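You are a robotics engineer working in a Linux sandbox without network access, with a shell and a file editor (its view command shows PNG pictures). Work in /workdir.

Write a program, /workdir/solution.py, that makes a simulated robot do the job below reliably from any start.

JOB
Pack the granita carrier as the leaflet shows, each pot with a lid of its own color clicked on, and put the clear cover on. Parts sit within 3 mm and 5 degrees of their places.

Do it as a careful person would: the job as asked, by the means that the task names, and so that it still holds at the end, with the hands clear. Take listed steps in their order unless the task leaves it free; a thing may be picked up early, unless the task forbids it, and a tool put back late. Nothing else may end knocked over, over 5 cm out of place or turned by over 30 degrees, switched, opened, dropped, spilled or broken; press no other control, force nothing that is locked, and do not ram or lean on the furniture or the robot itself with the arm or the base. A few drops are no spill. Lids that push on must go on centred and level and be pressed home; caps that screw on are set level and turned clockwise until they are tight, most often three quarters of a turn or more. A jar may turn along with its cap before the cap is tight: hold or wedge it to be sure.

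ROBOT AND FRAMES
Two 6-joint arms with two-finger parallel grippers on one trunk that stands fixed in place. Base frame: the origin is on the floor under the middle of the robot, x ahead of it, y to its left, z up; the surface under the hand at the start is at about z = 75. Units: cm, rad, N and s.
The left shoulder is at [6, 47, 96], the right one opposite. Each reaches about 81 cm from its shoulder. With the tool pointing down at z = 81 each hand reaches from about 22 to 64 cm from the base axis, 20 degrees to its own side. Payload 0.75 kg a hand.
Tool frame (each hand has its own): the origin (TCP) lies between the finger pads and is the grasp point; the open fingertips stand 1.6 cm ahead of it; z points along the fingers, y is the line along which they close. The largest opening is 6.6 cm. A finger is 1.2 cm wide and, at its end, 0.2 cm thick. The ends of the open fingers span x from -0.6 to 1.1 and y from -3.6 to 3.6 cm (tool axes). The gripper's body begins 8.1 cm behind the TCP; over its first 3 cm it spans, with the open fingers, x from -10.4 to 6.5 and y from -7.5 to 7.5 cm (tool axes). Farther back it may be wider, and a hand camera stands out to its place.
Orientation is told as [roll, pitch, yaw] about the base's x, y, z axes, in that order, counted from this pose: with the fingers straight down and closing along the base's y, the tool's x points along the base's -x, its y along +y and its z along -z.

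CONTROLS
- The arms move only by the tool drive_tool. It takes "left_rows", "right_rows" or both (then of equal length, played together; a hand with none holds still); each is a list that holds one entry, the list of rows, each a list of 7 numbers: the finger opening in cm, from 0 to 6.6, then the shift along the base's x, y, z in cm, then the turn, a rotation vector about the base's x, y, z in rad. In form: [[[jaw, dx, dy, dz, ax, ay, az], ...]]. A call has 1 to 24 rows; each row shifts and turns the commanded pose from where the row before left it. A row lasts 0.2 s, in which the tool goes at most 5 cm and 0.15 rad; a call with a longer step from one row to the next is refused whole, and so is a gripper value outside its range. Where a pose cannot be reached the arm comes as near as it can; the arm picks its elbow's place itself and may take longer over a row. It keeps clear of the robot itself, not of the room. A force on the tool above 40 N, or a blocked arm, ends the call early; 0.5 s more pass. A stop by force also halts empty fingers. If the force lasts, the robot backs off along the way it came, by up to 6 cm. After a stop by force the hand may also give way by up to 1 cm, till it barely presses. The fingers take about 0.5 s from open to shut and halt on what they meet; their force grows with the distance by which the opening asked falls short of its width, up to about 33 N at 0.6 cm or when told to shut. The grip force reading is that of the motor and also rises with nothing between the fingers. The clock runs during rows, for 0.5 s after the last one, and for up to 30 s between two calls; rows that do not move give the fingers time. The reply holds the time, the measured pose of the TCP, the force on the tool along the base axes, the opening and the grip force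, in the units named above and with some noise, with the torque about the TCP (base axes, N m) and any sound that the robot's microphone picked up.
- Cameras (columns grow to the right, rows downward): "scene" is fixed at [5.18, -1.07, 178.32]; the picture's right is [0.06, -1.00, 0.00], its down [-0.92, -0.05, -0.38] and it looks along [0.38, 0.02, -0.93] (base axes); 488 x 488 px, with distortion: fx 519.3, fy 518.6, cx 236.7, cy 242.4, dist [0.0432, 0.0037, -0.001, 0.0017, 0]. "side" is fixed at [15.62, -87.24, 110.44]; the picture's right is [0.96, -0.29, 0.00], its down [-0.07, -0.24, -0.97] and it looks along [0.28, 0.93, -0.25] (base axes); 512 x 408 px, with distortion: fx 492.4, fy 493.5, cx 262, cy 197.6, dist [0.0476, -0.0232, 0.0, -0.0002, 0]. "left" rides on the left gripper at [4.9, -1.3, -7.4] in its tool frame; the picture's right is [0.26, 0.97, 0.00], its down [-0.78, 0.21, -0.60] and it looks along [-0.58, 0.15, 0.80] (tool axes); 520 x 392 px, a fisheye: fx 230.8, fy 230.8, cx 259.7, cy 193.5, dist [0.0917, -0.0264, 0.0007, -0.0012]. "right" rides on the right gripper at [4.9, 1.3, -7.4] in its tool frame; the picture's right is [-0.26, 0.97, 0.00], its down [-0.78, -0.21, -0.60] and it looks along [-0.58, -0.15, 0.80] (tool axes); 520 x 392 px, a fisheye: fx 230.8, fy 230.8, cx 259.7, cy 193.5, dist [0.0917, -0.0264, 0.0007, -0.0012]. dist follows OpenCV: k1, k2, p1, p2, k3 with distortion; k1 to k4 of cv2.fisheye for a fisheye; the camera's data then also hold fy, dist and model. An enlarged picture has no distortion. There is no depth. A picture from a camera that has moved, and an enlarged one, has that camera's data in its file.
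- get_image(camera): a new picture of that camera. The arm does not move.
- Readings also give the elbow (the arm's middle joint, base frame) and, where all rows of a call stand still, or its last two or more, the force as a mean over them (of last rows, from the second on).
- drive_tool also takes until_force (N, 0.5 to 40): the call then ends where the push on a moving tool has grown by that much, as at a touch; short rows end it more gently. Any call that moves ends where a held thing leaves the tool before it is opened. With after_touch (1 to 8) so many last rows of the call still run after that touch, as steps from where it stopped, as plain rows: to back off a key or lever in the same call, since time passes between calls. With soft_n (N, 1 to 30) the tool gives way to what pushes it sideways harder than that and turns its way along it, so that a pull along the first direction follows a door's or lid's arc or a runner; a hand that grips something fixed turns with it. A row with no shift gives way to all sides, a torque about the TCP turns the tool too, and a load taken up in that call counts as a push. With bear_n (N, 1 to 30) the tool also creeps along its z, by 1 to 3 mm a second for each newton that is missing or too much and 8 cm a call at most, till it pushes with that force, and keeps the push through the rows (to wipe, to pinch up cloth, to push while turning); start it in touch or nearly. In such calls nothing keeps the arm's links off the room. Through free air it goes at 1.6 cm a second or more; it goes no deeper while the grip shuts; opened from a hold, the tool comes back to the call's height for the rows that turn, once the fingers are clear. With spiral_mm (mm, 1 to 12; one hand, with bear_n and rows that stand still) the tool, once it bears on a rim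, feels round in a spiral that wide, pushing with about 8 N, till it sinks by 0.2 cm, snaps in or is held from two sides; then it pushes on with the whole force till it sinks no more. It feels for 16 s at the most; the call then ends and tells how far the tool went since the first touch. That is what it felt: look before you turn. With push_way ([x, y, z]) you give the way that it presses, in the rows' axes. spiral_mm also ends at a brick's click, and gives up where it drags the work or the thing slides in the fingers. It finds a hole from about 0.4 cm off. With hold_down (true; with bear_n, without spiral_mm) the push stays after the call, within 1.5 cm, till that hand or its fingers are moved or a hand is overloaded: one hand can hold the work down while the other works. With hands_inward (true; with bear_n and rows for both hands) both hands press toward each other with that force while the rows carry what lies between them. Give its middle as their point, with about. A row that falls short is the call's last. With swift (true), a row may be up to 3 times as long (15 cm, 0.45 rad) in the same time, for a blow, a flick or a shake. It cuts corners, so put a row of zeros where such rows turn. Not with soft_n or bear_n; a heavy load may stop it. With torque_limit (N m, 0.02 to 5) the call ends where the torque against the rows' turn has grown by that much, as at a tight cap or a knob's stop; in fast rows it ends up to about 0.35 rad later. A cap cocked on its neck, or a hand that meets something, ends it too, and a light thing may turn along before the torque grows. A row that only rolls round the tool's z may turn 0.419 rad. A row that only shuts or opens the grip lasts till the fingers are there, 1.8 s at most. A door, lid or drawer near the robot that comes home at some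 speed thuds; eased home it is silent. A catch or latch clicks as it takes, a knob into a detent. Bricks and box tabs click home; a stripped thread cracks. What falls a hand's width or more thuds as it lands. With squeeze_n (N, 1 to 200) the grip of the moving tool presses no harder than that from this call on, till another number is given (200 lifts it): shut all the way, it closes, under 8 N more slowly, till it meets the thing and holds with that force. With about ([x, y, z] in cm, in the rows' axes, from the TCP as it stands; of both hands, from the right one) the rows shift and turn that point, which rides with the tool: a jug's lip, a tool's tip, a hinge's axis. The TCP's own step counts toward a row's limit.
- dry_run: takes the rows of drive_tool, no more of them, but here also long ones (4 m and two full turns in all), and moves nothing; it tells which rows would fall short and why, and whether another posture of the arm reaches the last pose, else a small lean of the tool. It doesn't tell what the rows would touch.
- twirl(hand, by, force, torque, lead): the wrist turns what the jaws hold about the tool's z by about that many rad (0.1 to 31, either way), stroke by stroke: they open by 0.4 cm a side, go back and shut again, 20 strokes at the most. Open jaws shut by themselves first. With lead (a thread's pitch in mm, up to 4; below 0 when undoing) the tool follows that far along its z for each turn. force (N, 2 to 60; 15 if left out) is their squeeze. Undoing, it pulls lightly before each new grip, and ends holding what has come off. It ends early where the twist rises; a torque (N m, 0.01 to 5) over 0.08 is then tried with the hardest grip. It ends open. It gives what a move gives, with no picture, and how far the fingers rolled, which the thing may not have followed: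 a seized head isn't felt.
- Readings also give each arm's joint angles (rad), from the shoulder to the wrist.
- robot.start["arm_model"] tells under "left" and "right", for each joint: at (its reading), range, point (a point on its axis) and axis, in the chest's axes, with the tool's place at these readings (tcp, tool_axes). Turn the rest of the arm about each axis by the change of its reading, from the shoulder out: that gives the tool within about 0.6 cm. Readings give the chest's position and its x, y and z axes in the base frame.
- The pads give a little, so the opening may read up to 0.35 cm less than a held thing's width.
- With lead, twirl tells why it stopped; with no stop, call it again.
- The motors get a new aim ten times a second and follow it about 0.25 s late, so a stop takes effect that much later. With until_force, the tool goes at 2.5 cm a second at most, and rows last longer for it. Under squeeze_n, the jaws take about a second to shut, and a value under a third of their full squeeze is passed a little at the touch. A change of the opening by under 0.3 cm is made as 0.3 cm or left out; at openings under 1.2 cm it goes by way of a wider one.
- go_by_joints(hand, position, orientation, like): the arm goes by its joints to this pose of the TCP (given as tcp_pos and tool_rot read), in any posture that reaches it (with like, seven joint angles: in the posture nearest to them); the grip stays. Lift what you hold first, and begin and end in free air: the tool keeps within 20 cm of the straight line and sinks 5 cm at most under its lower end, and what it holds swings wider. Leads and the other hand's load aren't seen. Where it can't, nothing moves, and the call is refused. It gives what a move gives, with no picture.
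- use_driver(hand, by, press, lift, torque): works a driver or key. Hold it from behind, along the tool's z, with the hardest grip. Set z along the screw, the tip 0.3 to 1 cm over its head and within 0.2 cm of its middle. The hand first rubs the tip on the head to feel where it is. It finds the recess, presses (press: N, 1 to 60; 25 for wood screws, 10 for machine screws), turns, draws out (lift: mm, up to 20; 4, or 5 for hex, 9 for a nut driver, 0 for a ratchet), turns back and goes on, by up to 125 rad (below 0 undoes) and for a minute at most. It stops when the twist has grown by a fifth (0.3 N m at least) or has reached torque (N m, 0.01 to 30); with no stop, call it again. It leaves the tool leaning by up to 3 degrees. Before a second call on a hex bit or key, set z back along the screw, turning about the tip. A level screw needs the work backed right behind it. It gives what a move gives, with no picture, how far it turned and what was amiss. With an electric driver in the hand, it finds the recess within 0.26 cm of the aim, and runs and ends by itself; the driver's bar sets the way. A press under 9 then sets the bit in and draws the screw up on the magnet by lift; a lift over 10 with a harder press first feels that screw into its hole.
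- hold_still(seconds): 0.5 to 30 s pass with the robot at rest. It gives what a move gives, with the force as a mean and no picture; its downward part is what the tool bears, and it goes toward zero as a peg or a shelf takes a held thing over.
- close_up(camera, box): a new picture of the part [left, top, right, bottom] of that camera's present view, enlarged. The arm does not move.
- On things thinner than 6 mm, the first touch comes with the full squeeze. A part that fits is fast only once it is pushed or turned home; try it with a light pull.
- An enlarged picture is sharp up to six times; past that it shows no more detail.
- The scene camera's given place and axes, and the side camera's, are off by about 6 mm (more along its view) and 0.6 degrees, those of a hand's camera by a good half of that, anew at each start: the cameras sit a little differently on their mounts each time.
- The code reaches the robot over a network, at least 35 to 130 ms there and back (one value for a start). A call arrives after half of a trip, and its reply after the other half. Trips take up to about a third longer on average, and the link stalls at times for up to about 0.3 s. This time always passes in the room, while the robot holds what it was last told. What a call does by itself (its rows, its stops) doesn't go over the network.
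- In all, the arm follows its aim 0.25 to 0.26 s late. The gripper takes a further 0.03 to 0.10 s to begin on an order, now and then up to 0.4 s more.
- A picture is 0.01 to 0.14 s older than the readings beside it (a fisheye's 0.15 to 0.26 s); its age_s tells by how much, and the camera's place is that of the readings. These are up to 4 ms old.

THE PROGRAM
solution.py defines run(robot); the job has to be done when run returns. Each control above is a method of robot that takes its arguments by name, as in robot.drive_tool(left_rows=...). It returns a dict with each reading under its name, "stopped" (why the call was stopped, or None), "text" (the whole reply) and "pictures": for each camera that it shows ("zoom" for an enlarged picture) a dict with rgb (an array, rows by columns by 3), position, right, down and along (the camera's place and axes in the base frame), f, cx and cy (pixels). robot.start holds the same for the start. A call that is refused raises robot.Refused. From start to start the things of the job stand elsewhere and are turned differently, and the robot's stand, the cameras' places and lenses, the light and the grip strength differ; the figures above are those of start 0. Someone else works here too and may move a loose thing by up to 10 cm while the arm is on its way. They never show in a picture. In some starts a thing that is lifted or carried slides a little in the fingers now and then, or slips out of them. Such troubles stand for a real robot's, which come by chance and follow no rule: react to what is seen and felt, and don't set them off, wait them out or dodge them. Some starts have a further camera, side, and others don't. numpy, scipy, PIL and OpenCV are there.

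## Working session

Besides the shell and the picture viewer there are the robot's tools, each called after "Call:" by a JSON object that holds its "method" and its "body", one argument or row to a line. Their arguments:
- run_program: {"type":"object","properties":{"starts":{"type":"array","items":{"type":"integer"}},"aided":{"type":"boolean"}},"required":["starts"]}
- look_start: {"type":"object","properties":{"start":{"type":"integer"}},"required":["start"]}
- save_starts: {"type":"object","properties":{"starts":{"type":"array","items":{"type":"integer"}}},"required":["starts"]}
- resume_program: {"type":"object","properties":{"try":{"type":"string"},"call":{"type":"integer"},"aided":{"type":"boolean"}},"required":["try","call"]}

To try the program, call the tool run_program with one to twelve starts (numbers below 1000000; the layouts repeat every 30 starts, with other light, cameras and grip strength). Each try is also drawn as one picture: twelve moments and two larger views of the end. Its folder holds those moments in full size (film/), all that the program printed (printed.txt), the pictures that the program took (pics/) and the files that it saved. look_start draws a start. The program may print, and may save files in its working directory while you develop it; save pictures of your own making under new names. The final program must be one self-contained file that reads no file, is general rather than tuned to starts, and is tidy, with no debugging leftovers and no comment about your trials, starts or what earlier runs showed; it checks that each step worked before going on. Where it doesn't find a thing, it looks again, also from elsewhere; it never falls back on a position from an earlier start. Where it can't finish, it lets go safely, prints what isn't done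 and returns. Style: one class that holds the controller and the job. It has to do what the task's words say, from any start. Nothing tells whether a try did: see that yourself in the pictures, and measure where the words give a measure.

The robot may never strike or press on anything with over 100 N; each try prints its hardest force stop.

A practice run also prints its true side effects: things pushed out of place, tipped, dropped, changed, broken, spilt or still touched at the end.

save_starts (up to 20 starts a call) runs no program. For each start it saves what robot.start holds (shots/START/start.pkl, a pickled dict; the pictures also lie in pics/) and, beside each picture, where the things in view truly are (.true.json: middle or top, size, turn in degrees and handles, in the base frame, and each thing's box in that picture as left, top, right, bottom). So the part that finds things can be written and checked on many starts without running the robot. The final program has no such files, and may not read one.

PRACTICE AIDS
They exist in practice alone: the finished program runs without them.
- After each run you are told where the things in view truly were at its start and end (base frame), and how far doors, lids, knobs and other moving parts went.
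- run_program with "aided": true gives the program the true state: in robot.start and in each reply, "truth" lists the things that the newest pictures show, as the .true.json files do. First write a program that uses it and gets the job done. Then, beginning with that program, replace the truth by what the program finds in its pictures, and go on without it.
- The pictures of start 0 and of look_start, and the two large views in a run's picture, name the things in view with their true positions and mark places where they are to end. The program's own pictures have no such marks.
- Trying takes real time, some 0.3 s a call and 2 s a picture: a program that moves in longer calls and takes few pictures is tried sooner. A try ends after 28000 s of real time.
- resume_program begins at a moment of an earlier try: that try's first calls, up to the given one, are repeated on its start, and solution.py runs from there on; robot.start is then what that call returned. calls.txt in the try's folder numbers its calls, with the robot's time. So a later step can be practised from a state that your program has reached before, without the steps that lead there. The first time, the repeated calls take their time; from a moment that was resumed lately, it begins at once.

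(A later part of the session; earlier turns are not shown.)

```bash
cd /workdir && cat src/g_control.py src/h_looking.py
```

```text
PATIENCE = 7


class Failed(Exception):
    """A step did not work out."""


class Packer:
    """Controls both arms and packs the carrier."""

    def __init__(self, robot):
        self.robot = robot
        self.arms = [self.make_arm("left", 1), self.make_arm("right", -1)]
        self.scene = self.make_camera("scene")
        self.things = [make_thing(*sort) for sort in STOCK]
        self.carrier, self.rack, self.leaflet = self.things[:3]
        self.things += [make_thing(name, None, planar(x, y, 1.2), self.rack) for name, x, y in RACK_SLOTS]
        self.clicked, self.doubted, self.border = False, [], None
        self.steps, self.done, self.mishaps = [], 0, 0
        self.take_readings(robot.start)
        for arm in self.arms:
            arm.aim = forward(arm.shoulder, arm.q)

    # ------------------------------------------------------------------------
    # The arms
    # ------------------------------------------------------------------------

    def make_camera(self, name, tool=None):
        picture = self.robot.start["pictures"][name]
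        camera = frame((inverse(tool.T) if tool else np.eye(4)) @ camera_pose(picture), tool, name=name, tint=None)
        camera.lens = make_view(picture, camera)
        return camera

    def make_arm(self, hand, side):
        tool = frame(self.read_pose(self.robot.start, hand), shape=hand_body(), hand=hand)
        return Record(hand=hand, side=side, shoulder=np.array([6.0, 47.0 * side, 96.0]), tool=tool,
                      senses=np.array([-side, 1, 1, -side, 1, -side]), camera=self.make_camera(hand, tool),
                      offsets=np.zeros(6), fix=np.eye(4), bias=np.zeros(6), jaw=6.6, held=None, parked=False, sightings=[],
                      tips=[frame(np.eye(4), tool, shape=finger_tip(s)) for s in SIGNS],
                      roots=[frame(np.eye(4), tool, shape=finger_root(s)) for s in SIGNS],
                      limbs=[frame(np.eye(4), shape=limb(30.0)) for _ in range(2)])

    @staticmethod
    def read_pose(reply, hand):
        T = pose(reply[hand + "_tcp_pos"])
        T[:3, :3] = Rotation.from_euler("xyz", reply[hand + "_tool_rot"]).as_matrix() @ np.diag([-1, 1, -1])
        return T

    def take_readings(self, reply):
        for arm in self.arms:
            arm.q = np.delete(reply[arm.hand + "_joint angles"], 2) * arm.senses
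            if arm.q[4] < 0:
                arm.q = joints_for(arm.shoulder, forward(arm.shoulder, arm.q))
            arm.width = min(reply[arm.hand + "_gripper_width"], 6.6)
            arm.force = np.array(reply[arm.hand + "_contact_force"])
            self.place_arm(arm, self.read_pose(reply, arm.hand))

    @staticmethod
    def place_arm(arm, reading):
        """Sets the arm's model from the tool pose that its motors tell."""
        for _ in range(2):
            J = jacobian(arm.shoulder, arm.q) * LEVER[:, None]
            error = gap(forward(arm.shoulder, arm.q), reading) * LEVER
            arm.q = arm.q + np.linalg.solve(J.T @ J + 0.5 * np.eye(6), J.T @ error)
        joints = links(arm.shoulder, arm.q + arm.offsets)
        arm.reckoned = joints[-1] @ inverse(forward(arm.shoulder, arm.q)) @ reading
        arm.tool.T = arm.fix @ arm.reckoned
        arm.limbs[0].T, arm.limbs[1].T = joints[1] @ pose(turn=(0, 0.2, 0)), joints[2]
        for s, tip, root in zip(SIGNS, arm.tips, arm.roots):
            tip.T = root.T = pose((0, s * arm.width / 2, 0))

    def drive(self, arm, poses, jaw=None, **options):
        """Sends the motors' aim through tool poses. Returns why it was stopped, or None."""
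        arm.jaw = arm.jaw if jaw is None else float(jaw)
        rows = []
        for step in map(gap, [arm.aim, *poses], poses):
            count = int(max(norm(step[:3]) / 4.9, norm(step[3:]) / 0.147)) + 1
            rows += [[arm.jaw, *(step / count).tolist()]] * count
        for first in range(0, len(rows), 24):
            reply = self.robot.drive_tool(**{arm.hand + "_rows": [rows[first:first + 24]]}, **options)
            self.take_readings(reply)
            self.clicked |= "snap" in reply["text"] or "click" in reply["text"]
            if reply["stopped"]:
                arm.aim = forward(arm.shoulder, arm.q)
                return reply["stopped"]
        arm.aim = poses[-1]
        return None

    @staticmethod
    def lag(arm):
        return np.clip(joints_for(arm.shoulder, arm.aim) - arm.q - sag(arm.q), -0.3, 0.3)

    def note_lag(self, arm, sense):
        """A joint rests anywhere within its friction's play round the bias, and at the edge if it has just moved."""
        lag, play = self.lag(arm), friction_play(arm.q)
        arm.bias = np.where(sense, lag - sense * play, np.clip(arm.bias, lag - play, lag + play)).clip(-0.06, 0.06)

    def move(self, arm, waypoints, speed=3.0, **options):
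        """Moves the tool through poses, by at most so many cm a row, leading each joint by its lag."""
        path = joints_for(arm.shoulder, inverse(arm.fix) @ sweep([arm.tool.T, *waypoints], speed)) - arm.offsets
        start, slack, aims = arm.q, self.lag(arm) - arm.bias, []
        for previous, q in zip(path, path[1:]):
            slack = np.clip(slack + 30 * (q - previous), -friction_play(q), friction_play(q))
            aims.append(forward(arm.shoulder, q + sag(q) + arm.bias + slack))
        stopped = self.drive(arm, aims + aims[-1:], **options)
        if not stopped:
            recent = arm.q - start if len(path) < 4 else path[-1] - path[-3]
            self.note_lag(arm, np.where(abs(recent) > 0.003, np.sign(recent), 0))
        return stopped

    def nudge(self, arm, shift, point=PAD, **options):
        """Shifts a point of the tool a little. The aim is not turned, since the motors take turns in coarse steps."""
        J = jacobian(arm.shoulder, arm.q)
        lead = np.linalg.solve(J.T @ J + 1e-4 * np.eye(6), J[:3].T)
        effect = J[:3] + np.cross(J[3:].T, arm.tool.T[:3, :3] @ point).T
        start, slack, play, step = arm.q, self.lag(arm) - arm.bias, friction_play(arm.q), np.zeros(3)
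        for _ in range(60):
            pull = slack + lead @ step
            step += 0.6 * (shift - effect @ (pull - np.clip(pull, -play, play)))
        was = apply(arm.tool.T, point)  # dev
        stopped = self.drive(arm, [pose(step) @ arm.aim] * 2, **options)
        self.note("nudge", step[2] > 0.5 * shift[2] and shift[2] < -0.14, shift * 10, step * 10, (apply(arm.tool.T, point) - was) * 10)
        if not stopped:
            moved = arm.q - start
            sense = np.where((abs(moved) > 0.25 * play) & (moved * (lead @ step) > 0), np.sign(moved), 0)
            self.note_lag(arm, sense)
        return stopped

    def set_jaw(self, arm, opening, rows=2, **options):
        return self.drive(arm, [arm.aim] * rows, jaw=np.clip(opening, 0, 6.6), **options)

    def relax(self, arm):
        """Takes the push off whatever the hand touches."""
        self.drive(arm, [forward(arm.shoulder, arm.q + sag(arm.q) + arm.bias)] * 2)

    def obstacles(self, *but):
        """The things that stand about, except some and what rides on those."""
        moving = [*but, *(arm.tool for arm in self.arms)]
        return [thing for thing in self.things if not any(among(node, moving) for node in chain(thing))]

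    def route(self, arm, goal):
        """Waypoints to a tool pose: up, across with room to spare, and down, with a pause at each corner.

        A load gets more room, since it may tip in the fingers.
        """
        start, obstacles = arm.tool.T, self.obstacles()
        points, ample = hand_points(round(arm.jaw, 1)), 2.5
        if arm.held:
            points, ample = np.r_[points, apply(arm.held.T, arm.held.points)], 3.9
        options = []
        low, high = sorted((start[2, 3], goal[2, 3]))
        levels = [*(high + np.array([0, 2, 4, 6, 9, 12, 16])), *np.arange(low, high - 2, 3)[::-1]]
        for detour, level in itertools.product((0, 8, 20), levels):
            across = [within_reach(arm.shoulder, raised(T, max(level - T[2, 3], 0)), FULL_REACH - 0.3) for T in (start, goal)]
            if detour:
                across.insert(1, half_way(arm.shoulder, *across, detour))
            poses = sweep(across, 2.0)
            q = joints_for(arm.shoulder, poses) - arm.offsets
            if abs(np.diff(q, axis=0)).max() < 0.5 and (q > JOINT_LOW).all() and (q < JOINT_HIGH).all():
                lowest = (poses[:, 2, :3] @ points.T + poses[:, 2, 3:]).min() - TABLE
                options.append((min(clearance(poses, points, obstacles, ample).min(), lowest), across))
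                if options[-1][0] >= ample:
                    break
        room, across = max(options, key=lambda option: option[0], default=(-1, None))
        if room < 0.2:
            raise Failed("there is no free way for the arm")
        corners = [T for T in across if min(norm(gap(T, end) * LEVER) for end in (start, goal)) > 0.05]
        return [*np.repeat(corners, 3, axis=0), goal]

    def travel(self, arm, goal):
        for other in self.arms:
            if other is not arm:
                self.park(other)
        arm.parked = False
        if stopped := self.move(arm, self.route(arm, goal)):
            raise Failed(f"the {arm.hand} arm was stopped on its way: {stopped}")
        arm.tool.T, arm.fix = arm.reckoned, np.eye(4)

    def park(self, arm):
        """Takes a hand out to its side, looking inward or with its load upright.

        Going there by the joints also tells the motors' aim exactly.
        """
        if arm.parked:
            return
        T = unrolled(arm.tool.T, 0) if arm.held else leaning(-65 * DEG * arm.side, 45 * DEG)
        T[:3, 3] = (28.0, 52.0 * arm.side, 125.0) + HAND_LENGTH * T[:3, 2]
        if not self.carrier.lost or arm.tool.T[2, 3] < TABLE + 18:
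            self.move(arm, self.route(arm, T), 3.0 if arm.held else 4.5)
        try:
            angles = Rotation.from_matrix(T[:3, :3] @ np.diag([-1, 1, -1])).as_euler("xyz")
            like = np.insert(joints_for(arm.shoulder, T) * arm.senses, 2, 0)
            self.take_readings(self.robot.go_by_joints(hand=arm.hand, position=T[:3, 3].tolist(),
                                                       orientation=angles.tolist(), like=like.tolist()))
            arm.aim, arm.bias = T, np.zeros(6)
            self.note_lag(arm, np.zeros(6))
        except self.robot.Refused:
            self.move(arm, [T])
        arm.parked = True

    # ------------------------------------------------------------------------
    # Looking
    # ------------------------------------------------------------------------

    def picture(self, camera):
        view = make_view(self.robot.get_image(camera=camera.name)["pictures"][camera.name], camera)
        view.tint = camera.tint = table_tint(view) if camera.tint is None else camera.tint
        return view

    def zoom(self, camera, points, margin=1.25):
        """An enlarged picture of the part of a camera's view that holds some points."""
        lens = camera.lens
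        uv = np.clip(pixels(lens, points), 0, lens.size)
        half = np.clip(margin * np.ptp(uv, axis=0).max() / 2, lens.size[0] / 12, lens.size.min() / 2)
        middle = np.clip((uv.min(0) + uv.max(0)) / 2, half, lens.size - half)
        box = [int(round(edge)) for edge in np.r_[middle - half, middle + half]]
        view = make_view(self.robot.close_up(camera=camera.name, box=box)["pictures"]["zoom"], camera)
        view.tint = camera.tint
        return view

    def side_views(self, points):
        """Enlarged pictures from the parked hands' cameras, each with a pose of its own that is found by the carrier."""
        views = []
        for arm in self.arms:
            if arm.parked and not arm.held and in_picture(arm.camera.lens, pixels(arm.camera.lens, points)).all():
                view = self.zoom(arm.camera, points, 1.1)
                view.camera = frame(world(arm.camera), name="aside")
                result = fit([view], [self.carrier], self.in_sight(), [(view.camera, spread(0.3, 0.7))], (30, 15, 8, 4))
                self.note("side", result.share, gap(world(arm.camera), view.camera.T))
                views += [view] if result.share[0] > 0.6 else []
        return views

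    def in_sight(self):
        """All that can hide something from a camera."""
        return self.things + [part for arm in self.arms for part in (arm.tool, *arm.tips, *arm.roots, *arm.limbs)]

    def place_on_table(self, view, thing, T, reaches):
        """Fits a thing that stands on the table at about a pose to a view, and rates the outcome from 0 to 1."""
        thing.T, things = T, self.in_sight()
        result = fit([view], [thing], things, [(thing, sliding(thing, 1.5, 10))], reaches)
        if thing.name == "leaflet":
            rating = result.share[0] * (0.2 + 0.8 * (sorted(read_layout(view, thing)) == sorted(2 * FLAVOURS)))
        else:
            colours = judge(view, thing, things)
            rating = colours.match * (1 - colours.spill) * result.share[0] * min(1, colours.visible / 0.5)
        overlap = any(clearance(world(other), other.points, [thing])[0] < -1.8 for other in self.obstacles(thing))
        return Record(T=thing.T, rating=0 if overlap else rating, corners=mark(thing))

    def seek(self, view, thing):
        """Looks in a view for a thing, also where it was or fallen over, and makes sure of it in an enlarged picture."""
        best, thing.T = Record(T=thing.T, rating=0.45 if thing is self.carrier else 0.3), NOWHERE
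        poses = guesses(view, thing, self.in_sight(), 5) + ([] if thing.lost else [best.T])
        if thing.name == "pot" and self.steps:
            poses += guesses(view, thing, self.in_sight(), 3, POT_LYING)
        options = sorted((self.place_on_table(view, thing, T, (6, 3)) for T in poses), key=lambda option: -option.rating)
        while options and best.rating < 0.55 and options[0].rating > 0.05:
            close = [one for one in options if norm(one.corners.mean(0) - options[0].corners.mean(0)) < 3.5]
            options = [one for one in options if not among(one, close)]
            detail = self.zoom(view.camera, np.vstack([one.corners for one in close]))
            best = max([best] + [self.place_on_table(detail, thing, one.T, (20, 10, 5, 3)) for one in close],
                       key=lambda option: option.rating)
        thing.T, thing.lost = best.T, best.T is NOWHERE
        self.note("seek", label(thing), is_lying(thing), best.rating, best.T[:2, 3], yaw_of(best.T) / DEG)

    def missed(self, view):
        """The things on the table that a view shows to be gone from their places."""
        things, unclear = self.in_sight(), [self.leaflet, self.carrier] if self.covered() else [self.leaflet]
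        colours = [(thing, judge(view, thing, things)) for thing in self.on_table() if not among(thing, unclear)]
        return [thing for thing, seen in colours if seen.shown > 40 and seen.visible > 0.2 and seen.match < 0.45]

    def covered(self):
        return self.all_of("cover")[0].parent is self.carrier

    def views_of_table(self):
        """Views in which to look for things: from the scene camera, and then from each hand."""
        for arm in self.arms:
            self.park(arm)
        yield self.picture(self.scene)
        for arm in self.arms:
            if not arm.held:
                self.move(arm, [pose((20, 57 * arm.side, 108)) @ leaning(0, 0)], 4.5)
                arm.parked = False
        yield self.picture(self.scene)
        for arm, (x, y) in itertools.product(self.arms, ((30, 30), (42, 12))):
            if not arm.held:
                self.travel(arm, pose((x, y * arm.side, TABLE + 22)) @ leaning(-0.5 * arm.side, 15 * DEG))
                yield self.picture(arm.camera)

    def survey(self):
        """Makes sure where everything stands, and looks for what is lost or has been moved."""
        for view in self.views_of_table():
            overall = view.camera is self.scene
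            for thing in self.missed(view) if overall else ():
                lose(thing)
            for thing in self.things:
                if thing.lost or overall and thing is self.carrier and not self.covered():
                    self.seek(view, thing)
            if not any(thing.lost for thing in self.things):
                return
        if self.carrier.lost or self.leaflet.lost:
            raise Failed("the carrier and the leaflet are not both to be found")

    def all_of(self, name, colour=None):
        return [thing for thing in self.things if thing.name == name and colour in (None, thing.colour)]

    def on_table(self):
        return [thing for thing in self.things if not (thing.parent or thing.lost)]

    def find_fingers(self, arm):
        """Finds how the hand's camera sits on its mount, from its pictures of the fingertips."""
        views, tips = [], []
        for opening in (3.0, 6.6):
            self.set_jaw(arm, opening, 4)
            ends = apply(arm.tool.T, [(0, s * 5, z) for s in SIGNS for z in (-2, 2)])
            views.append(self.zoom(arm.camera, ends, 1.1))
            tips.append([frame(part.T, arm.tool, shape=part.shape) for part in arm.tips + arm.roots])
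        for view, parts in zip(views, tips):
            view.only = parts
        fit(views, tips[0][:2] + tips[1][:2], [], [(arm.camera, spread(0.35, 0.4))], (25, 14, 8, 4))

    def sight_carrier(self, arm):
        """Measures where the hand's camera truly is, against the carrier."""
        view, things, believed = self.picture(arm.camera), self.in_sight(), arm.tool.T
        starts = [believed]
        if len(arm.sightings) < 2:
            others = [thing for thing in things if thing is not self.carrier]
            starts += [self.carrier.T @ inverse(T) @ believed for T in guesses(view, self.carrier, others, 1)
                       if abs(wrapped(yaw_of(T) - yaw_of(self.carrier.T))) < 0.5]
        outcomes = []
        for arm.tool.T in starts:
            fit([view], [self.carrier], things, [(arm.tool, spread(1.0, 4))], (30, 20, 12, 5, 3))
            result = fit([view], [self.carrier], things, [(arm.camera, spread(0, 0)), (arm.tool, spread(3, 10))], (3,))
            outcomes.append(Record(q=arm.q, tool=inverse(self.carrier.T) @ arm.tool.T, share=result.share[0],
                                   information=result.information[6:, 6:]))
        arm.tool.T = believed
        return max(outcomes, key=lambda outcome: outcome.share)

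    def calibrate(self, arm):
        """Finds by how much each joint's reading is off, from views of the carrier in different postures."""
        for turn, lean, back, height in LOOKOUTS:
            spot = self.carrier.T[:3, 3]
            heading = np.arctan2(*(spot - arm.shoulder)[1::-1]) + arm.side * turn * DEG
            T = pose(spot + (-back * np.cos(heading), -back * np.sin(heading), height)) @ leaning(heading, lean * DEG)
            self.travel(arm, within_reach(arm.shoulder, T))
            sighting = self.sight_carrier(arm)
            self.note("sighting", sighting.share)
            if sighting.share > 0.5:
                arm.sightings.append(sighting)
                self.solve_offsets()
        if len(arm.sightings) < 4:
            raise Failed(f"the {arm.hand} hand's camera has too few views of the carrier")

    def solve_offsets(self):
        """The joints' offsets, the cameras' mounts and the carrier's place that best explain all sightings."""
        scale = np.r_[1.5, 1.5, 1.5 * DEG, np.tile(np.r_[np.full(6, 1.5 * DEG), spread(0.04, 0.15)], 2)]
        origin = self.carrier.T

        def misfits(x):
            values = x * scale
            carrier = nudged(origin, np.r_[values[:2], 0, 0, 0, values[2]])
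            rows = [x]
            for arm, own in zip(self.arms, values[3:].reshape(2, 12)):
                for seen in arm.sightings:
                    tool = forward(arm.shoulder, seen.q + own[:6]) @ pose(own[6:9], own[9:])
                    doubt = np.linalg.inv(seen.information) + np.diag(spread(0.05, 0.15) ** 2)
                    rows.append(np.linalg.solve(np.linalg.cholesky(doubt), twist(inverse(carrier @ seen.tool) @ tool)))
            return np.concatenate(rows)

        result = least_squares(misfits, np.zeros(len(scale)), loss="soft_l1", f_scale=2.0, max_nfev=25)
        values = result.x * scale
        self.carrier.T = nudged(origin, np.r_[values[:2], 0, 0, 0, values[2]])
        for arm, own in zip(self.arms, values[3:].reshape(2, 12)):
            arm.offsets = own[:6]
            self.place_arm(arm, forward(arm.shoulder, arm.q))
        self.debug = values, result.fun[len(scale):].reshape(-1, 6)

    def tie_scene(self, before):
        """Corrects the scene camera, and all that it found, now that the hands have told where the carrier is."""
        shift = self.carrier.T @ inverse(before)
        self.scene.T = shift @ self.scene.T
        view = self.zoom(self.scene, mark(self.carrier))
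        if fit([view], [self.carrier], self.in_sight(), [(self.scene, spread(0.7, 0.7))], (8, 4, 3)).share[0] < 0.6:
            raise Failed("the carrier has moved")
        view = self.picture(self.scene)
        for thing in self.on_table():
            if thing is not self.carrier:
                self.place_on_table(view, thing, shift @ thing.T, (4, 3))

    def observe(self, arm, views, targets, free, reaches):
        """Corrects the hand's pose, and some free frames, by the outlines of targets in fresh views."""
        cameras = [(view.camera, spread(0.2, 0.2)) for view in views if view.camera.name == "aside"]
        result = fit(views, targets, self.in_sight(), [(arm.tool, spread(0.15, 0.35)), *free, *cameras], reaches)
        arm.fix = arm.tool.T @ inverse(arm.reckoned)
        return result
```

```bash
cd /workdir && cat src/i_planning.py src/j_handling.py
```

```text
    # ------------------------------------------------------------------------
    # Planning: which hand takes which thing how, and whether by way of a spot that both hands reach
    # ------------------------------------------------------------------------

    def stop(self, thing, seat, opening, slant=np.eye(4)):
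        """Per arm and grip, what it costs to hold a thing at a seat, and how the thing is then turned.

        rest is what it will cost to go on from there.
        """
        T = world(seat)
        obstacles = [other for other in self.obstacles(thing, thing.original)
                     if other.name in ("leaflet", "carrier", "cover", "rack") or norm(world(other)[:2, 3] - T[:2, 3]) < 28]
        costs, turns = zip(*(hold_costs(arm, thing, T @ slant, opening, seat.depth + 1, obstacles) for arm in self.arms))
        return Record(thing=thing, seat=seat, opening=opening, cost=np.array(costs) + seat.cost,
                      turns=slant @ np.array(turns), rest=0.0)

    def entries(self, thing, seat):
        """The poses in which a thing can be let go for its seat: in it, a pot a little higher, a slab tilted in its mouth."""
        yield seat
        for height in (0.6, 1.2) if thing.name == "pot" else ():
            yield make_seat(raised(seat.T, height), seat.parent, seat.depth - height, cost=1 + height, home=seat)
        for tilt in (8, 14, 20) if thing.name in ("spoon packet", "freezer pack") else ():
            side = np.sign(apply(inverse(world(seat)), (0, 0, TABLE))[1])
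            edge = (0, side * thing.width / 2, 0)
            mouth = pose(np.add(edge, (0, side * (0.07 - 0.55 * np.tan(tilt * DEG)), 2.45)), (-side * tilt * DEG, 0, 0))
            yield make_seat(seat.T @ mouth @ pose(np.negative(edge)), seat.parent, 0.75, cost=0.5 + tilt / 20, home=seat)

    def free_spots(self, thing, lying=False):
        """Seats where a thing can wait: for a divider in the rack, for others on the table, for a lid also on the rack."""
        if "divider" in thing.name:
            slots = [make_seat(planar(x, y, 1.2), self.rack, 0.75) for name, x, y in RACK_SLOTS if name == thing.name]
            others = [world(other)[:3, 3] for other in self.all_of(thing.name)]
            return [slot for slot in slots if norm(others - world(slot)[:3, 3]).min() > 1.5]
        shelves = [self.rack.T @ planar(x, *RAILS) for x in (-6, -3, 3, 6) if thing.name == "lid" and not self.rack.lost]
        others = self.obstacles(thing, thing.original, self.rack)
        return self.table_spots(thing, lying) + [make_seat(T, depth=1.0, cost=0.7) for T in shelves
                                                 if clearance(T, thing.points, others)[0] > 0.9]

    def table_spots(self, thing, lying=False):
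        """Free places among the things on the table: some that both hands reach, and some for each hand."""
        spots = AREA[::4, ::4].reshape(-1, 2)
        spots = spots[(spots @ self.border[:, :2].T + self.border[:, 2]).max(1) < -1.5]
        reaches = np.array([norm(spots - arm.shoulder[:2]) for arm in self.arms])
        rests = [planar(0, 0, 0, yaw) for yaw in np.arange(6 if thing.period else 1) * np.pi / 6]
        rests += [planar(0, 0, 0, yaw) @ POT_LYING for yaw in np.arange(6 * lying) * np.pi / 3]
        chosen = []
        for rest in rests:
            poses, points = np.array([pose((x, y, TABLE)) @ rest for x, y in spots]), apply(rest, thing.points)
            room = clearance(poses, thing.points[points[:, 2] < 3][::2], self.obstacles(thing, thing.original), 3.0)
            beyond = (points[::9, None, :2] + spots) @ self.border[:, :2].T + self.border[:, 2]
            fits = (room > 0.9) & (beyond < 1.5).all((0, 2))
            for reach, count in zip((reaches.max(0), *reaches), (2, 1, 1) if thing.period or tilt_of(rest) else (10, 3, 3)):
                cost = np.where(fits & (reach < 76), np.maximum(reach, 54) / 4 + reaches.max(0) / 20 - room, np.inf)
                for _ in range(count):
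                    if np.isfinite(cost.min()):
                        chosen.append(make_seat(poses[cost.argmin()], depth=1.0))
                        fits &= norm(spots - spots[cost.argmin()]) > 3
                        cost[~fits] = np.inf
        return chosen

    def starts(self, thing):
        """The ways to begin with a thing: as it is held, or with the fingers wide or narrow, and on a slab also aslant."""
        if is_held(thing):
            cost = np.array([[0 if arm.held is thing else np.inf] for arm in self.arms])
            return [Record(thing=thing, opening=0, cost=cost, turns=np.tile(np.eye(4), (2, 1, 1, 1)))]
        ways = [(openings(thing)[1], 0, 0), (round(thing.width + 1, 1), 0, 0.7)]
        if thing.name in ("spoon packet", "freezer pack") and thing.parent is None:
            ways += [(openings(thing)[1], sign * tilt, 0.5 + tilt / 20) for sign in SIGNS for tilt in (6, 12)]
        return [self.stop(thing, make_seat(world(thing), depth=2.0, cost=cost), opening,
                          pose((0, 0, thing.tips), (tilt * DEG, 0, 0)) @ pose((0, 0, -thing.tips)))
                for opening, tilt, cost in ways]

    def leg(self, here, there):
        """The best hand and grip from one stop to another. Two easy legs cost less than one hard one."""
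        grips, costs = grips_of(here.thing)
        total = here.cost + there.cost + costs
        for arm, tried, place in here.thing.setbacks:
            if place is None or norm(place - world(there.seat)[:3, 3]) < 2.5:
                alike = np.einsum("nij,ij->n", grips[:, :3, :3], tried[:3, :3]) > 2.97
                total[[one is arm for one in self.arms]] += 0.4 + alike
        hand, grip = np.unravel_index(total.argmin(), total.shape)
        return Record(cost=total.min() ** 2 + 4.5 + there.rest, thing=here.thing, arm=self.arms[hand], end=there.seat,
                      grip=grips[grip], opening=here.opening, turn=here.turns[hand, grip], end_turn=there.turns[hand, grip])

    def cheapest(self, starts, ends):
        return min(itertools.starmap(self.leg, itertools.product(starts, ends)), key=lambda leg: leg.cost)

    def plan(self, things, seat, spare=()):
        """The next leg on the cheapest way of one of some like things to a seat, which may lead over relay spots."""
        twin = make_thing(seat.name, seat.colour)
        twin.original = things[0] if len(things) == 1 else None
        mover, (narrow, wide) = things[0] if is_held(things[0]) else twin, openings(twin)
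        starts = [start for thing in things for start in self.starts(thing)]
        best = self.cheapest(starts, [self.stop(mover, end, narrow) for end in self.entries(twin, seat)])
        if best.cost > 11 and not (np.isfinite(best.cost) and max(thing.relays for thing in things) > 2):
            ends = [self.stop(twin, end, narrow) for end in self.entries(twin, seat)]
            relays = [self.stop(twin, spot, wide) for spot in [*self.free_spots(twin, all(map(is_lying, things))), *spare]]
            for onward in (ends, ends + relays):
                for relay in relays:
                    relay.rest = self.cheapest([relay], onward).cost
            if mover is not twin:
                relays = [Record(**vars(self.stop(mover, relay.seat, wide)) | dict(rest=relay.rest)) for relay in relays]
            best = min([best, self.cheapest(starts, relays)] if relays else [best], key=lambda leg: leg.cost)
        return best

    def list_seats(self, layout):
        """What goes where, in the leaflet's steps. Within a step, the places far from the left hand come first."""
        def seat(name, colour, x, y, z=FLOOR, yaw=0.0, depth=RIM - FLOOR):
            one = make_seat(planar(x, y, z, yaw), self.carrier, depth, name=name, colour=colour, filled=None)
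            one.home = one
            return one

        steps = [[seat("long divider", None, 0, -1.1)],
                 [seat("short divider", None, 3 * s, -1.1, yaw=np.pi / 2) for s in SIGNS],
                 [seat("freezer pack", None, 10.2 * s, -1.1, yaw=np.pi / 2) for s in SIGNS],
                 [seat("spoon packet", None, 0, 6.0)],
                 [seat("pot", colour, *cell) for cell, colour in zip(CELLS, layout)],
                 [seat("lid", colour, *cell, FLOOR + LID_SEAT, depth=0.7) for cell, colour in zip(CELLS, layout)],
                 [seat("cover", None, 0, 0, LEDGE, depth=RIM - LEDGE)]]
        return [sorted(step, key=lambda one: -norm(world(one)[:3, 3] - self.arms[0].shoulder)) for step in steps]

    # ------------------------------------------------------------------------
    # Taking and placing
    # ------------------------------------------------------------------------

    def hover(self, arm, T, height):
        return within_reach(arm.shoulder, raised(T, height), FULL_REACH - 0.1)

    def descend(self, arm, goal, point, step, steer=0.6, push=0.5):
        """Lowers a point of the tool in steps, straight above where it is in the goal pose, till it is there or rests.

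        It rests when it has stayed behind its aim by push (cm). Returns how far above the goal it is.
        """
        bias, owed = arm.bias, 0.0
        for _ in range(40):
            error = apply(goal, point) - apply(arm.tool.T, point)
            if error[2] > -0.08 or owed > push:
                break
            drop, aim = min(step, 0.2) if owed > 0.2 else np.clip(-error[2], 0.15, step), arm.aim[2, 3]
            if self.nudge(arm, np.r_[np.clip(steer * error[:2], -0.6 * drop, 0.6 * drop), -drop], point):
                break
            sunk = apply(goal, point)[2] - error[2] - apply(arm.tool.T, point)[2]
            owed = max(0.0, owed + np.clip(aim - arm.aim[2, 3], 0, drop) - 1.3 * sunk)
            bias = bias if owed > 0.1 else arm.bias
        arm.bias = bias
        return apply(arm.tool.T, point)[2] - apply(goal, point)[2]

    def locate(self, arm, thing):
        """Finds with the hand's camera exactly where a thing stands that the hand is about to take."""
        base, view = chain(thing)[-1], self.picture(arm.camera)
        if base is thing or not thing.period or thing.name == "cover":
            mover = thing if thing.name == "cover" else base
            free, targets = [(mover, sliding(mover, 0.6, 4 * (mover is thing)))], [thing]
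        else:
            free = [(base, sliding(base, 0.6, 4)), (thing, spread([0.3, 0.05, 0], [4, 0, 0.5]))]
            targets = [base, thing]
        arm.tool.T = arm.reckoned
        result = self.observe(arm, [view], targets, free, (24, 12, 6, 3))
        if result.share[0] < 0.35:
            raise Failed(f"the {label(base)} is not where it was")
        gone = [other for other in self.missed(view)
                if norm(gap(arm.tool.T, other.T)[:2]) < 20 and not among(other, [self.rack, *self.doubted])]
        if gone:
            self.doubted += gone
            raise Failed(f"the {label(gone[0])} seems to have been moved")

    def grip(self, leg):
        """Goes to a thing and closes the fingers on it."""
        arm, thing = leg.arm, leg.thing

        def grasp():
            T = world(thing)
            upright = planar(*apply(T, (0, 0, thing.tips))[:2], T[2, 3], yaw_of(T))
            return (T if is_lying(thing) else upright) @ leg.turn @ leg.grip

        arm.jaw, depth = leg.opening, grip_depth(thing)
        self.travel(arm, self.hover(arm, grasp(), depth + 4))
        self.locate(arm, thing)
        self.move(arm, [self.hover(arm, grasp(), depth + 0.8)], 1.2)
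        self.locate(arm, thing)
        if leg.opening < thing.width + 1.2:
            self.align(arm, raised(grasp(), depth + 0.2), PAD)
        if self.descend(arm, grasp(), PAD, 0.7, 0.8) > 0.5:
            raise Failed(f"the fingers met something beside the {label(thing)}")
        self.set_jaw(arm, 0, 6, squeeze_n=thing.squeeze)
        offset = apply(inverse(arm.tool.T), apply(grasp(), PAD)) - PAD
        self.note("gripped", offset, arm.width)
        if not self.grips(arm, thing):
            raise Failed(f"the fingers did not close on the {label(thing)}")
        thing.T, thing.parent, arm.held = pose(offset * [1, 0, 1]) @ inverse(leg.grip), arm.tool, thing

    @staticmethod
    def grips(arm, thing):
        return -min(0.45, 0.6 * thing.width) < arm.width - thing.width < 0.3

    def watch(self, arm, seat):
        """Measures where the hand is against the seat, and how the held thing lies in the fingers."""
        thing, bases = arm.held, chain(seat.parent)[::-1]
        if not self.grips(arm, thing):
            raise Failed(f"the {label(thing)} has slipped out")
        views = [self.picture(arm.camera)]
        free = list(zip(bases, (STAYING if thing.name == "cover" else SHIFTING, spread([0.06, 0.06, 0], 0))))
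        if bases:
            points = np.r_[mark(bases[0]), mark(thing)]
            views.append(self.zoom(self.scene, points))
            if seat.parent is self.carrier and is_slab(thing):
                views += self.side_views(points)
            if self.observe(arm, views, bases, free, (20, 10, 5)).share[0] < (0.25 if thing.name == "cover" else 0.45):
                raise Failed(f"the {label(bases[0])} is not where it was")
        play, outcomes = spread([0.12, 0.08, 0.12], [2, 1.2, 2 * (thing.period > 0)]), []
        tipped = [pose(PAD, (0, turn * DEG, 0)) @ pose(-PAD) @ thing.T for turn in (0, 12, -12, 24, -24)]
        for thing.T in tipped:
            find_slide(views, thing, self.in_sight())
            result = fit(views, [thing], self.in_sight(), [(thing, play)], (6,))
            outcomes.append((result.share[0] * np.sqrt(result.found[0]), thing.T))
            if result.share[0] > 0.45 and len(outcomes) == 1:
                break
        thing.T = max(outcomes, key=lambda outcome: outcome[0])[1]
        self.note("slide", twist(inverse(tipped[0]) @ thing.T), np.array([one[0] for one in outcomes]))
        if self.observe(arm, views, [thing, *bases], [(thing, play), *free], (6, 4, 3)).share[0] < 0.35:
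            thing.T = tipped[0]
            raise Failed(f"the {label(thing)} can't be made out in the fingers")

    def align(self, arm, goal, point):
        """Shifts the tool till a point of it is where it is in the goal pose."""
        for _ in range(6):
            error = apply(goal, point) - apply(arm.tool.T, point)
            if norm(error[:2]) < 0.06 and error[2] > -0.2:
                break
            self.nudge(arm, np.r_[0.7 * error[:2], np.clip(0.6 * error[2], -0.4, 0.1)], point)

    @staticmethod
    def goal(leg, height=0.0):
        """The tool pose that holds the thing so far above the end of its leg."""
        return raised(world(leg.end), height) @ leg.end_turn @ inverse(leg.thing.T)

    def error(self, leg):
        """The shift and turn by which the held thing is off the end of its leg."""
        return gap(world(leg.end) @ leg.end_turn, world(leg.thing))

    def line_up(self, leg):
        """Brings the held thing exactly over the mouth of its seat."""
        arm, depth = leg.arm, leg.end.depth
        self.move(arm, [self.goal(leg, depth + 1.4)], 1.0)
        self.watch(arm, leg.end)
        mouth = self.goal(leg, depth)
        if norm(wrist_of(mouth) - arm.shoulder) > FULL_REACH + 0.5 or joints_for(arm.shoulder, mouth)[4] < 0.18:
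            raise Failed(f"the {label(leg.thing)} has turned in the fingers")
        self.move(arm, [self.goal(leg, depth + 1.4), self.goal(leg, depth + 0.7)], 0.36)
        self.align(arm, self.goal(leg, depth + 0.2), leg.thing.T[:3, 3])
        self.note("aligned", self.error(leg))

    def slide_in(self, leg):
        """Lowers the held thing into a close seat. True if it is home, or so far in that it can be let go."""
        arm, thing, depth = leg.arm, leg.thing, leg.end.depth
        self.line_up(leg)
        if self.descend(arm, self.goal(leg, max(depth - 1.0, 0)), thing.T[:3, 3], 0.16) < 0.3:
            self.descend(arm, self.goal(leg, -0.15), thing.T[:3, 3], 0.45, push=0.45)
        error = self.error(leg)
        self.note("down", error, arm.force)
        if 0.3 < error[2] < depth - 1.1:
            self.watch(arm, leg.end)
            ends = apply(inverse(world(leg.end)) @ world(thing), [(s * thing.points[:, 0].max(), 0, 0) for s in SIGNS])
            self.note("part way", ends.ravel()[:5])
            return (ends[:, 2] < depth - 1.2).all() and (abs(ends[:, 1]) < 0.25).all()
        return error[2] < 0.3 and norm(error[:2]) < 0.35

    def set_in(self, leg):
        """Lowers a pot to just above the floor of its cell, since a push on the floor would make it stray."""
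        arm, foot = leg.arm, leg.thing.T[:3, 3]
        self.move(arm, [self.goal(leg, leg.end.depth + 0.7)], 1.0)
        self.align(arm, self.goal(leg, leg.end.depth), foot)
        if self.descend(arm, self.goal(leg, 0.3), foot, 0.6, push=0.6) > 0.4:
            return False
        self.align(arm, self.goal(leg, 0.1), foot)
        self.note("down", self.error(leg), arm.force)
        return True

    def click_on(self, leg):
        """Sets the held lid on its pot and presses a little past the snap. The pot turns it level in the fingers."""
        arm, lid = leg.arm, leg.thing
        self.line_up(leg)
        goal, foot = self.goal(leg), lid.T[:3, 3]
        height = self.descend(arm, raised(goal, 0.1), foot, 0.16, push=0.4)
        self.note("down", self.error(leg), arm.force)
        if height > 0.3:
            return False
        self.clicked, bias = False, arm.bias
        for _ in range(24):
            last, error = self.clicked, apply(goal, foot) - apply(arm.tool.T, foot)
            stopped = self.nudge(arm, np.r_[np.clip(error[:2], -0.25, 0.25), -0.45], foot)
            if stopped or last or arm.force[2] > 36 or error[2] > 0.5:
                break
        self.note("press", (apply(arm.tool.T, foot) - apply(goal, foot)) * 10, arm.force, self.clicked)
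        lid.T, arm.bias = inverse(arm.tool.T) @ planar(*world(lid)[:3, 3], yaw_of(world(lid))), bias
        self.relax(arm)
        return self.clicked

    def centre(self, arm, pot):
        """Carries a pot, by the lid that is fast on it, to the middle of its cell."""
        foot = apply(arm.held.T, (0, 0, -LID_SEAT))
        middle = apply(self.carrier.T, (*cell_of(pot), FLOOR + 0.15))
        goal = pose(middle - apply(arm.tool.T, foot)) @ arm.tool.T
        for _ in range(3):
            rise = apply(goal, foot)[2] - apply(arm.tool.T, foot)[2]
            if rise > 0.03:
                self.nudge(arm, np.array([0, 0, min(rise + 0.1, 0.3)]), foot)
        self.align(arm, goal, foot)
        self.note("centred", (apply(arm.tool.T, foot) - middle) * 10)
        pot.T = planar(*apply(inverse(self.carrier.T) @ arm.tool.T, foot)[:2], FLOOR)

    def put(self, leg):
        """Carries the held thing to the end of its leg and lets go of it there."""
        arm, thing, seat = leg.arm, leg.thing, leg.end
        tops = [world(other)[2, 3] + other.height for other in self.obstacles() if among(chain(seat)[-1], chain(other))]
        self.travel(arm, self.hover(arm, self.goal(leg), max([seat.depth + 1, *(tops - world(seat)[2, 3])]) + 1))
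        self.watch(arm, seat)
        if seat.parent is None:
            self.move(arm, [self.goal(leg, 1.0)], 1.0)
            if placed := self.descend(arm, self.goal(leg, 0.3), thing.T[:3, 3], 0.35, push=0.7) < 0.4:
                self.descend(arm, self.goal(leg, -0.3), thing.T[:3, 3], 0.25, push=0.35)
        else:
            insert = dict(pot=self.set_in, lid=self.click_on).get(thing.name, self.slide_in)
            for _ in range(3):
                if placed := insert(leg):
                    break
                self.move(arm, [raised(arm.tool.T, seat.depth + 1.0 - self.error(leg)[2])], 0.6)
        if not placed:
            raise Failed(f"the {label(thing)} did not go into place")
        if thing.name == "lid" and seat.parent:
            self.centre(arm, seat.parent)
        self.let_go(arm, seat.parent, seat.T[2, 3])

    def let_go(self, arm, parent, level):
        """Opens the fingers and withdraws them, for a slab in the carrier a little aside to where its face shows."""
        thing = arm.held
        thing.T, thing.parent, arm.held = (inverse(world(parent)) if parent else np.eye(4)) @ world(thing), parent, None
        if is_lying(thing):
            thing.T = planar(*apply(thing.T, (0, 0, 2.7))[:2], TABLE, np.arctan2(*thing.T[1::-1, 2])) @ POT_LYING
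        elif parent is None:
            thing.T = planar(*thing.T[:2, 3], level, yaw_of(thing.T))
        elif not thing.period:
            thing.T = planar(0, 0, LID_SEAT) if thing.name == "lid" else planar(*thing.T[:2, 3], FLOOR)
        self.set_jaw(arm, openings(thing)[0], 4)
        above = self.hover(arm, arm.tool.T, grip_depth(thing) + 2.5)
        aside = within_reach(arm.shoulder, above @ pose((0, -3 * arm.side, 0)), FULL_REACH - 0.1)
        free = thing.period and clearance(aside, hand_points(round(arm.jaw, 1)), self.obstacles())[0] > 1
        self.move(arm, [above, aside] if free and parent is self.carrier else [above], 0.8)

    def inspect(self, arm, thing, seat):
        """Measures how a slab or the cover lies in its seat. Returns how high its highest end stands above its place."""
        nominal = min(seat.T @ turns_of(thing), key=lambda T: norm(gap(T, thing.T)[3:]))
        views, outcomes = [self.picture(arm.camera), self.zoom(self.scene, mark(self.carrier))], []
        if self.covered():
            self.observe(arm, views, [self.carrier], [], (6, 3))
        elif self.observe(arm, views, [self.carrier], [(self.carrier, SHIFTING)], (12, 6, 3)).share[0] < 0.45:
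            raise Failed("the carrier has moved")
        else:
            views += self.side_views(mark(self.carrier))
        for thing.T in (thing.T, *(raised(nominal, height) for height in (0, 0.7, 1.4, 2.1))):
            result = fit(views, [thing], self.in_sight(), [(thing, thing.play)], (8, 5, 3))
            outcomes.append((result.found[0] * result.share[0] ** 2, thing.T))
        thing.T = max(outcomes, key=lambda outcome: outcome[0])[1]
        self.note("RESULT", gap(nominal, thing.T), np.array([(a, 10 * gap(nominal, T)[2]) for a, T in outcomes]).ravel().round(1))
        self.show(views, [thing, self.carrier])
        return (apply(thing.T, thing.points) - apply(nominal, thing.points))[:, 2].max()

    def press_home(self, arm, thing):
        """Presses with the shut fingertips on a slab's top, toward its higher end."""
        tip = finger_tip(1)[0].vertices * [1, 0, 1]
        tip = tip[apply(arm.tool.T, tip)[:, 2].argmin()]
        top = apply(world(thing), (np.clip(100 * thing.T[2, 0], -3, 3), 0, thing.height))
        goal = pose(top - apply(arm.tool.T, tip)) @ arm.tool.T
        self.set_jaw(arm, 0, 4, squeeze_n=5)
        self.move(arm, [raised(goal, 1.0)], 0.8)
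        self.align(arm, raised(goal, 0.3), tip)
        self.descend(arm, raised(goal, FLOOR - thing.T[2, 3] - 0.3), tip, 0.3, push=0.9)
        self.note("pressed", (apply(arm.tool.T, tip) - top) * 10, arm.force)
        above = self.hover(arm, goal, 2.5)
        self.move(arm, [above], 0.8)
        self.set_jaw(arm, 3, 3, squeeze_n=200)

    def note(self, *args):
        pass

    def show(self, *args):
        pass
```

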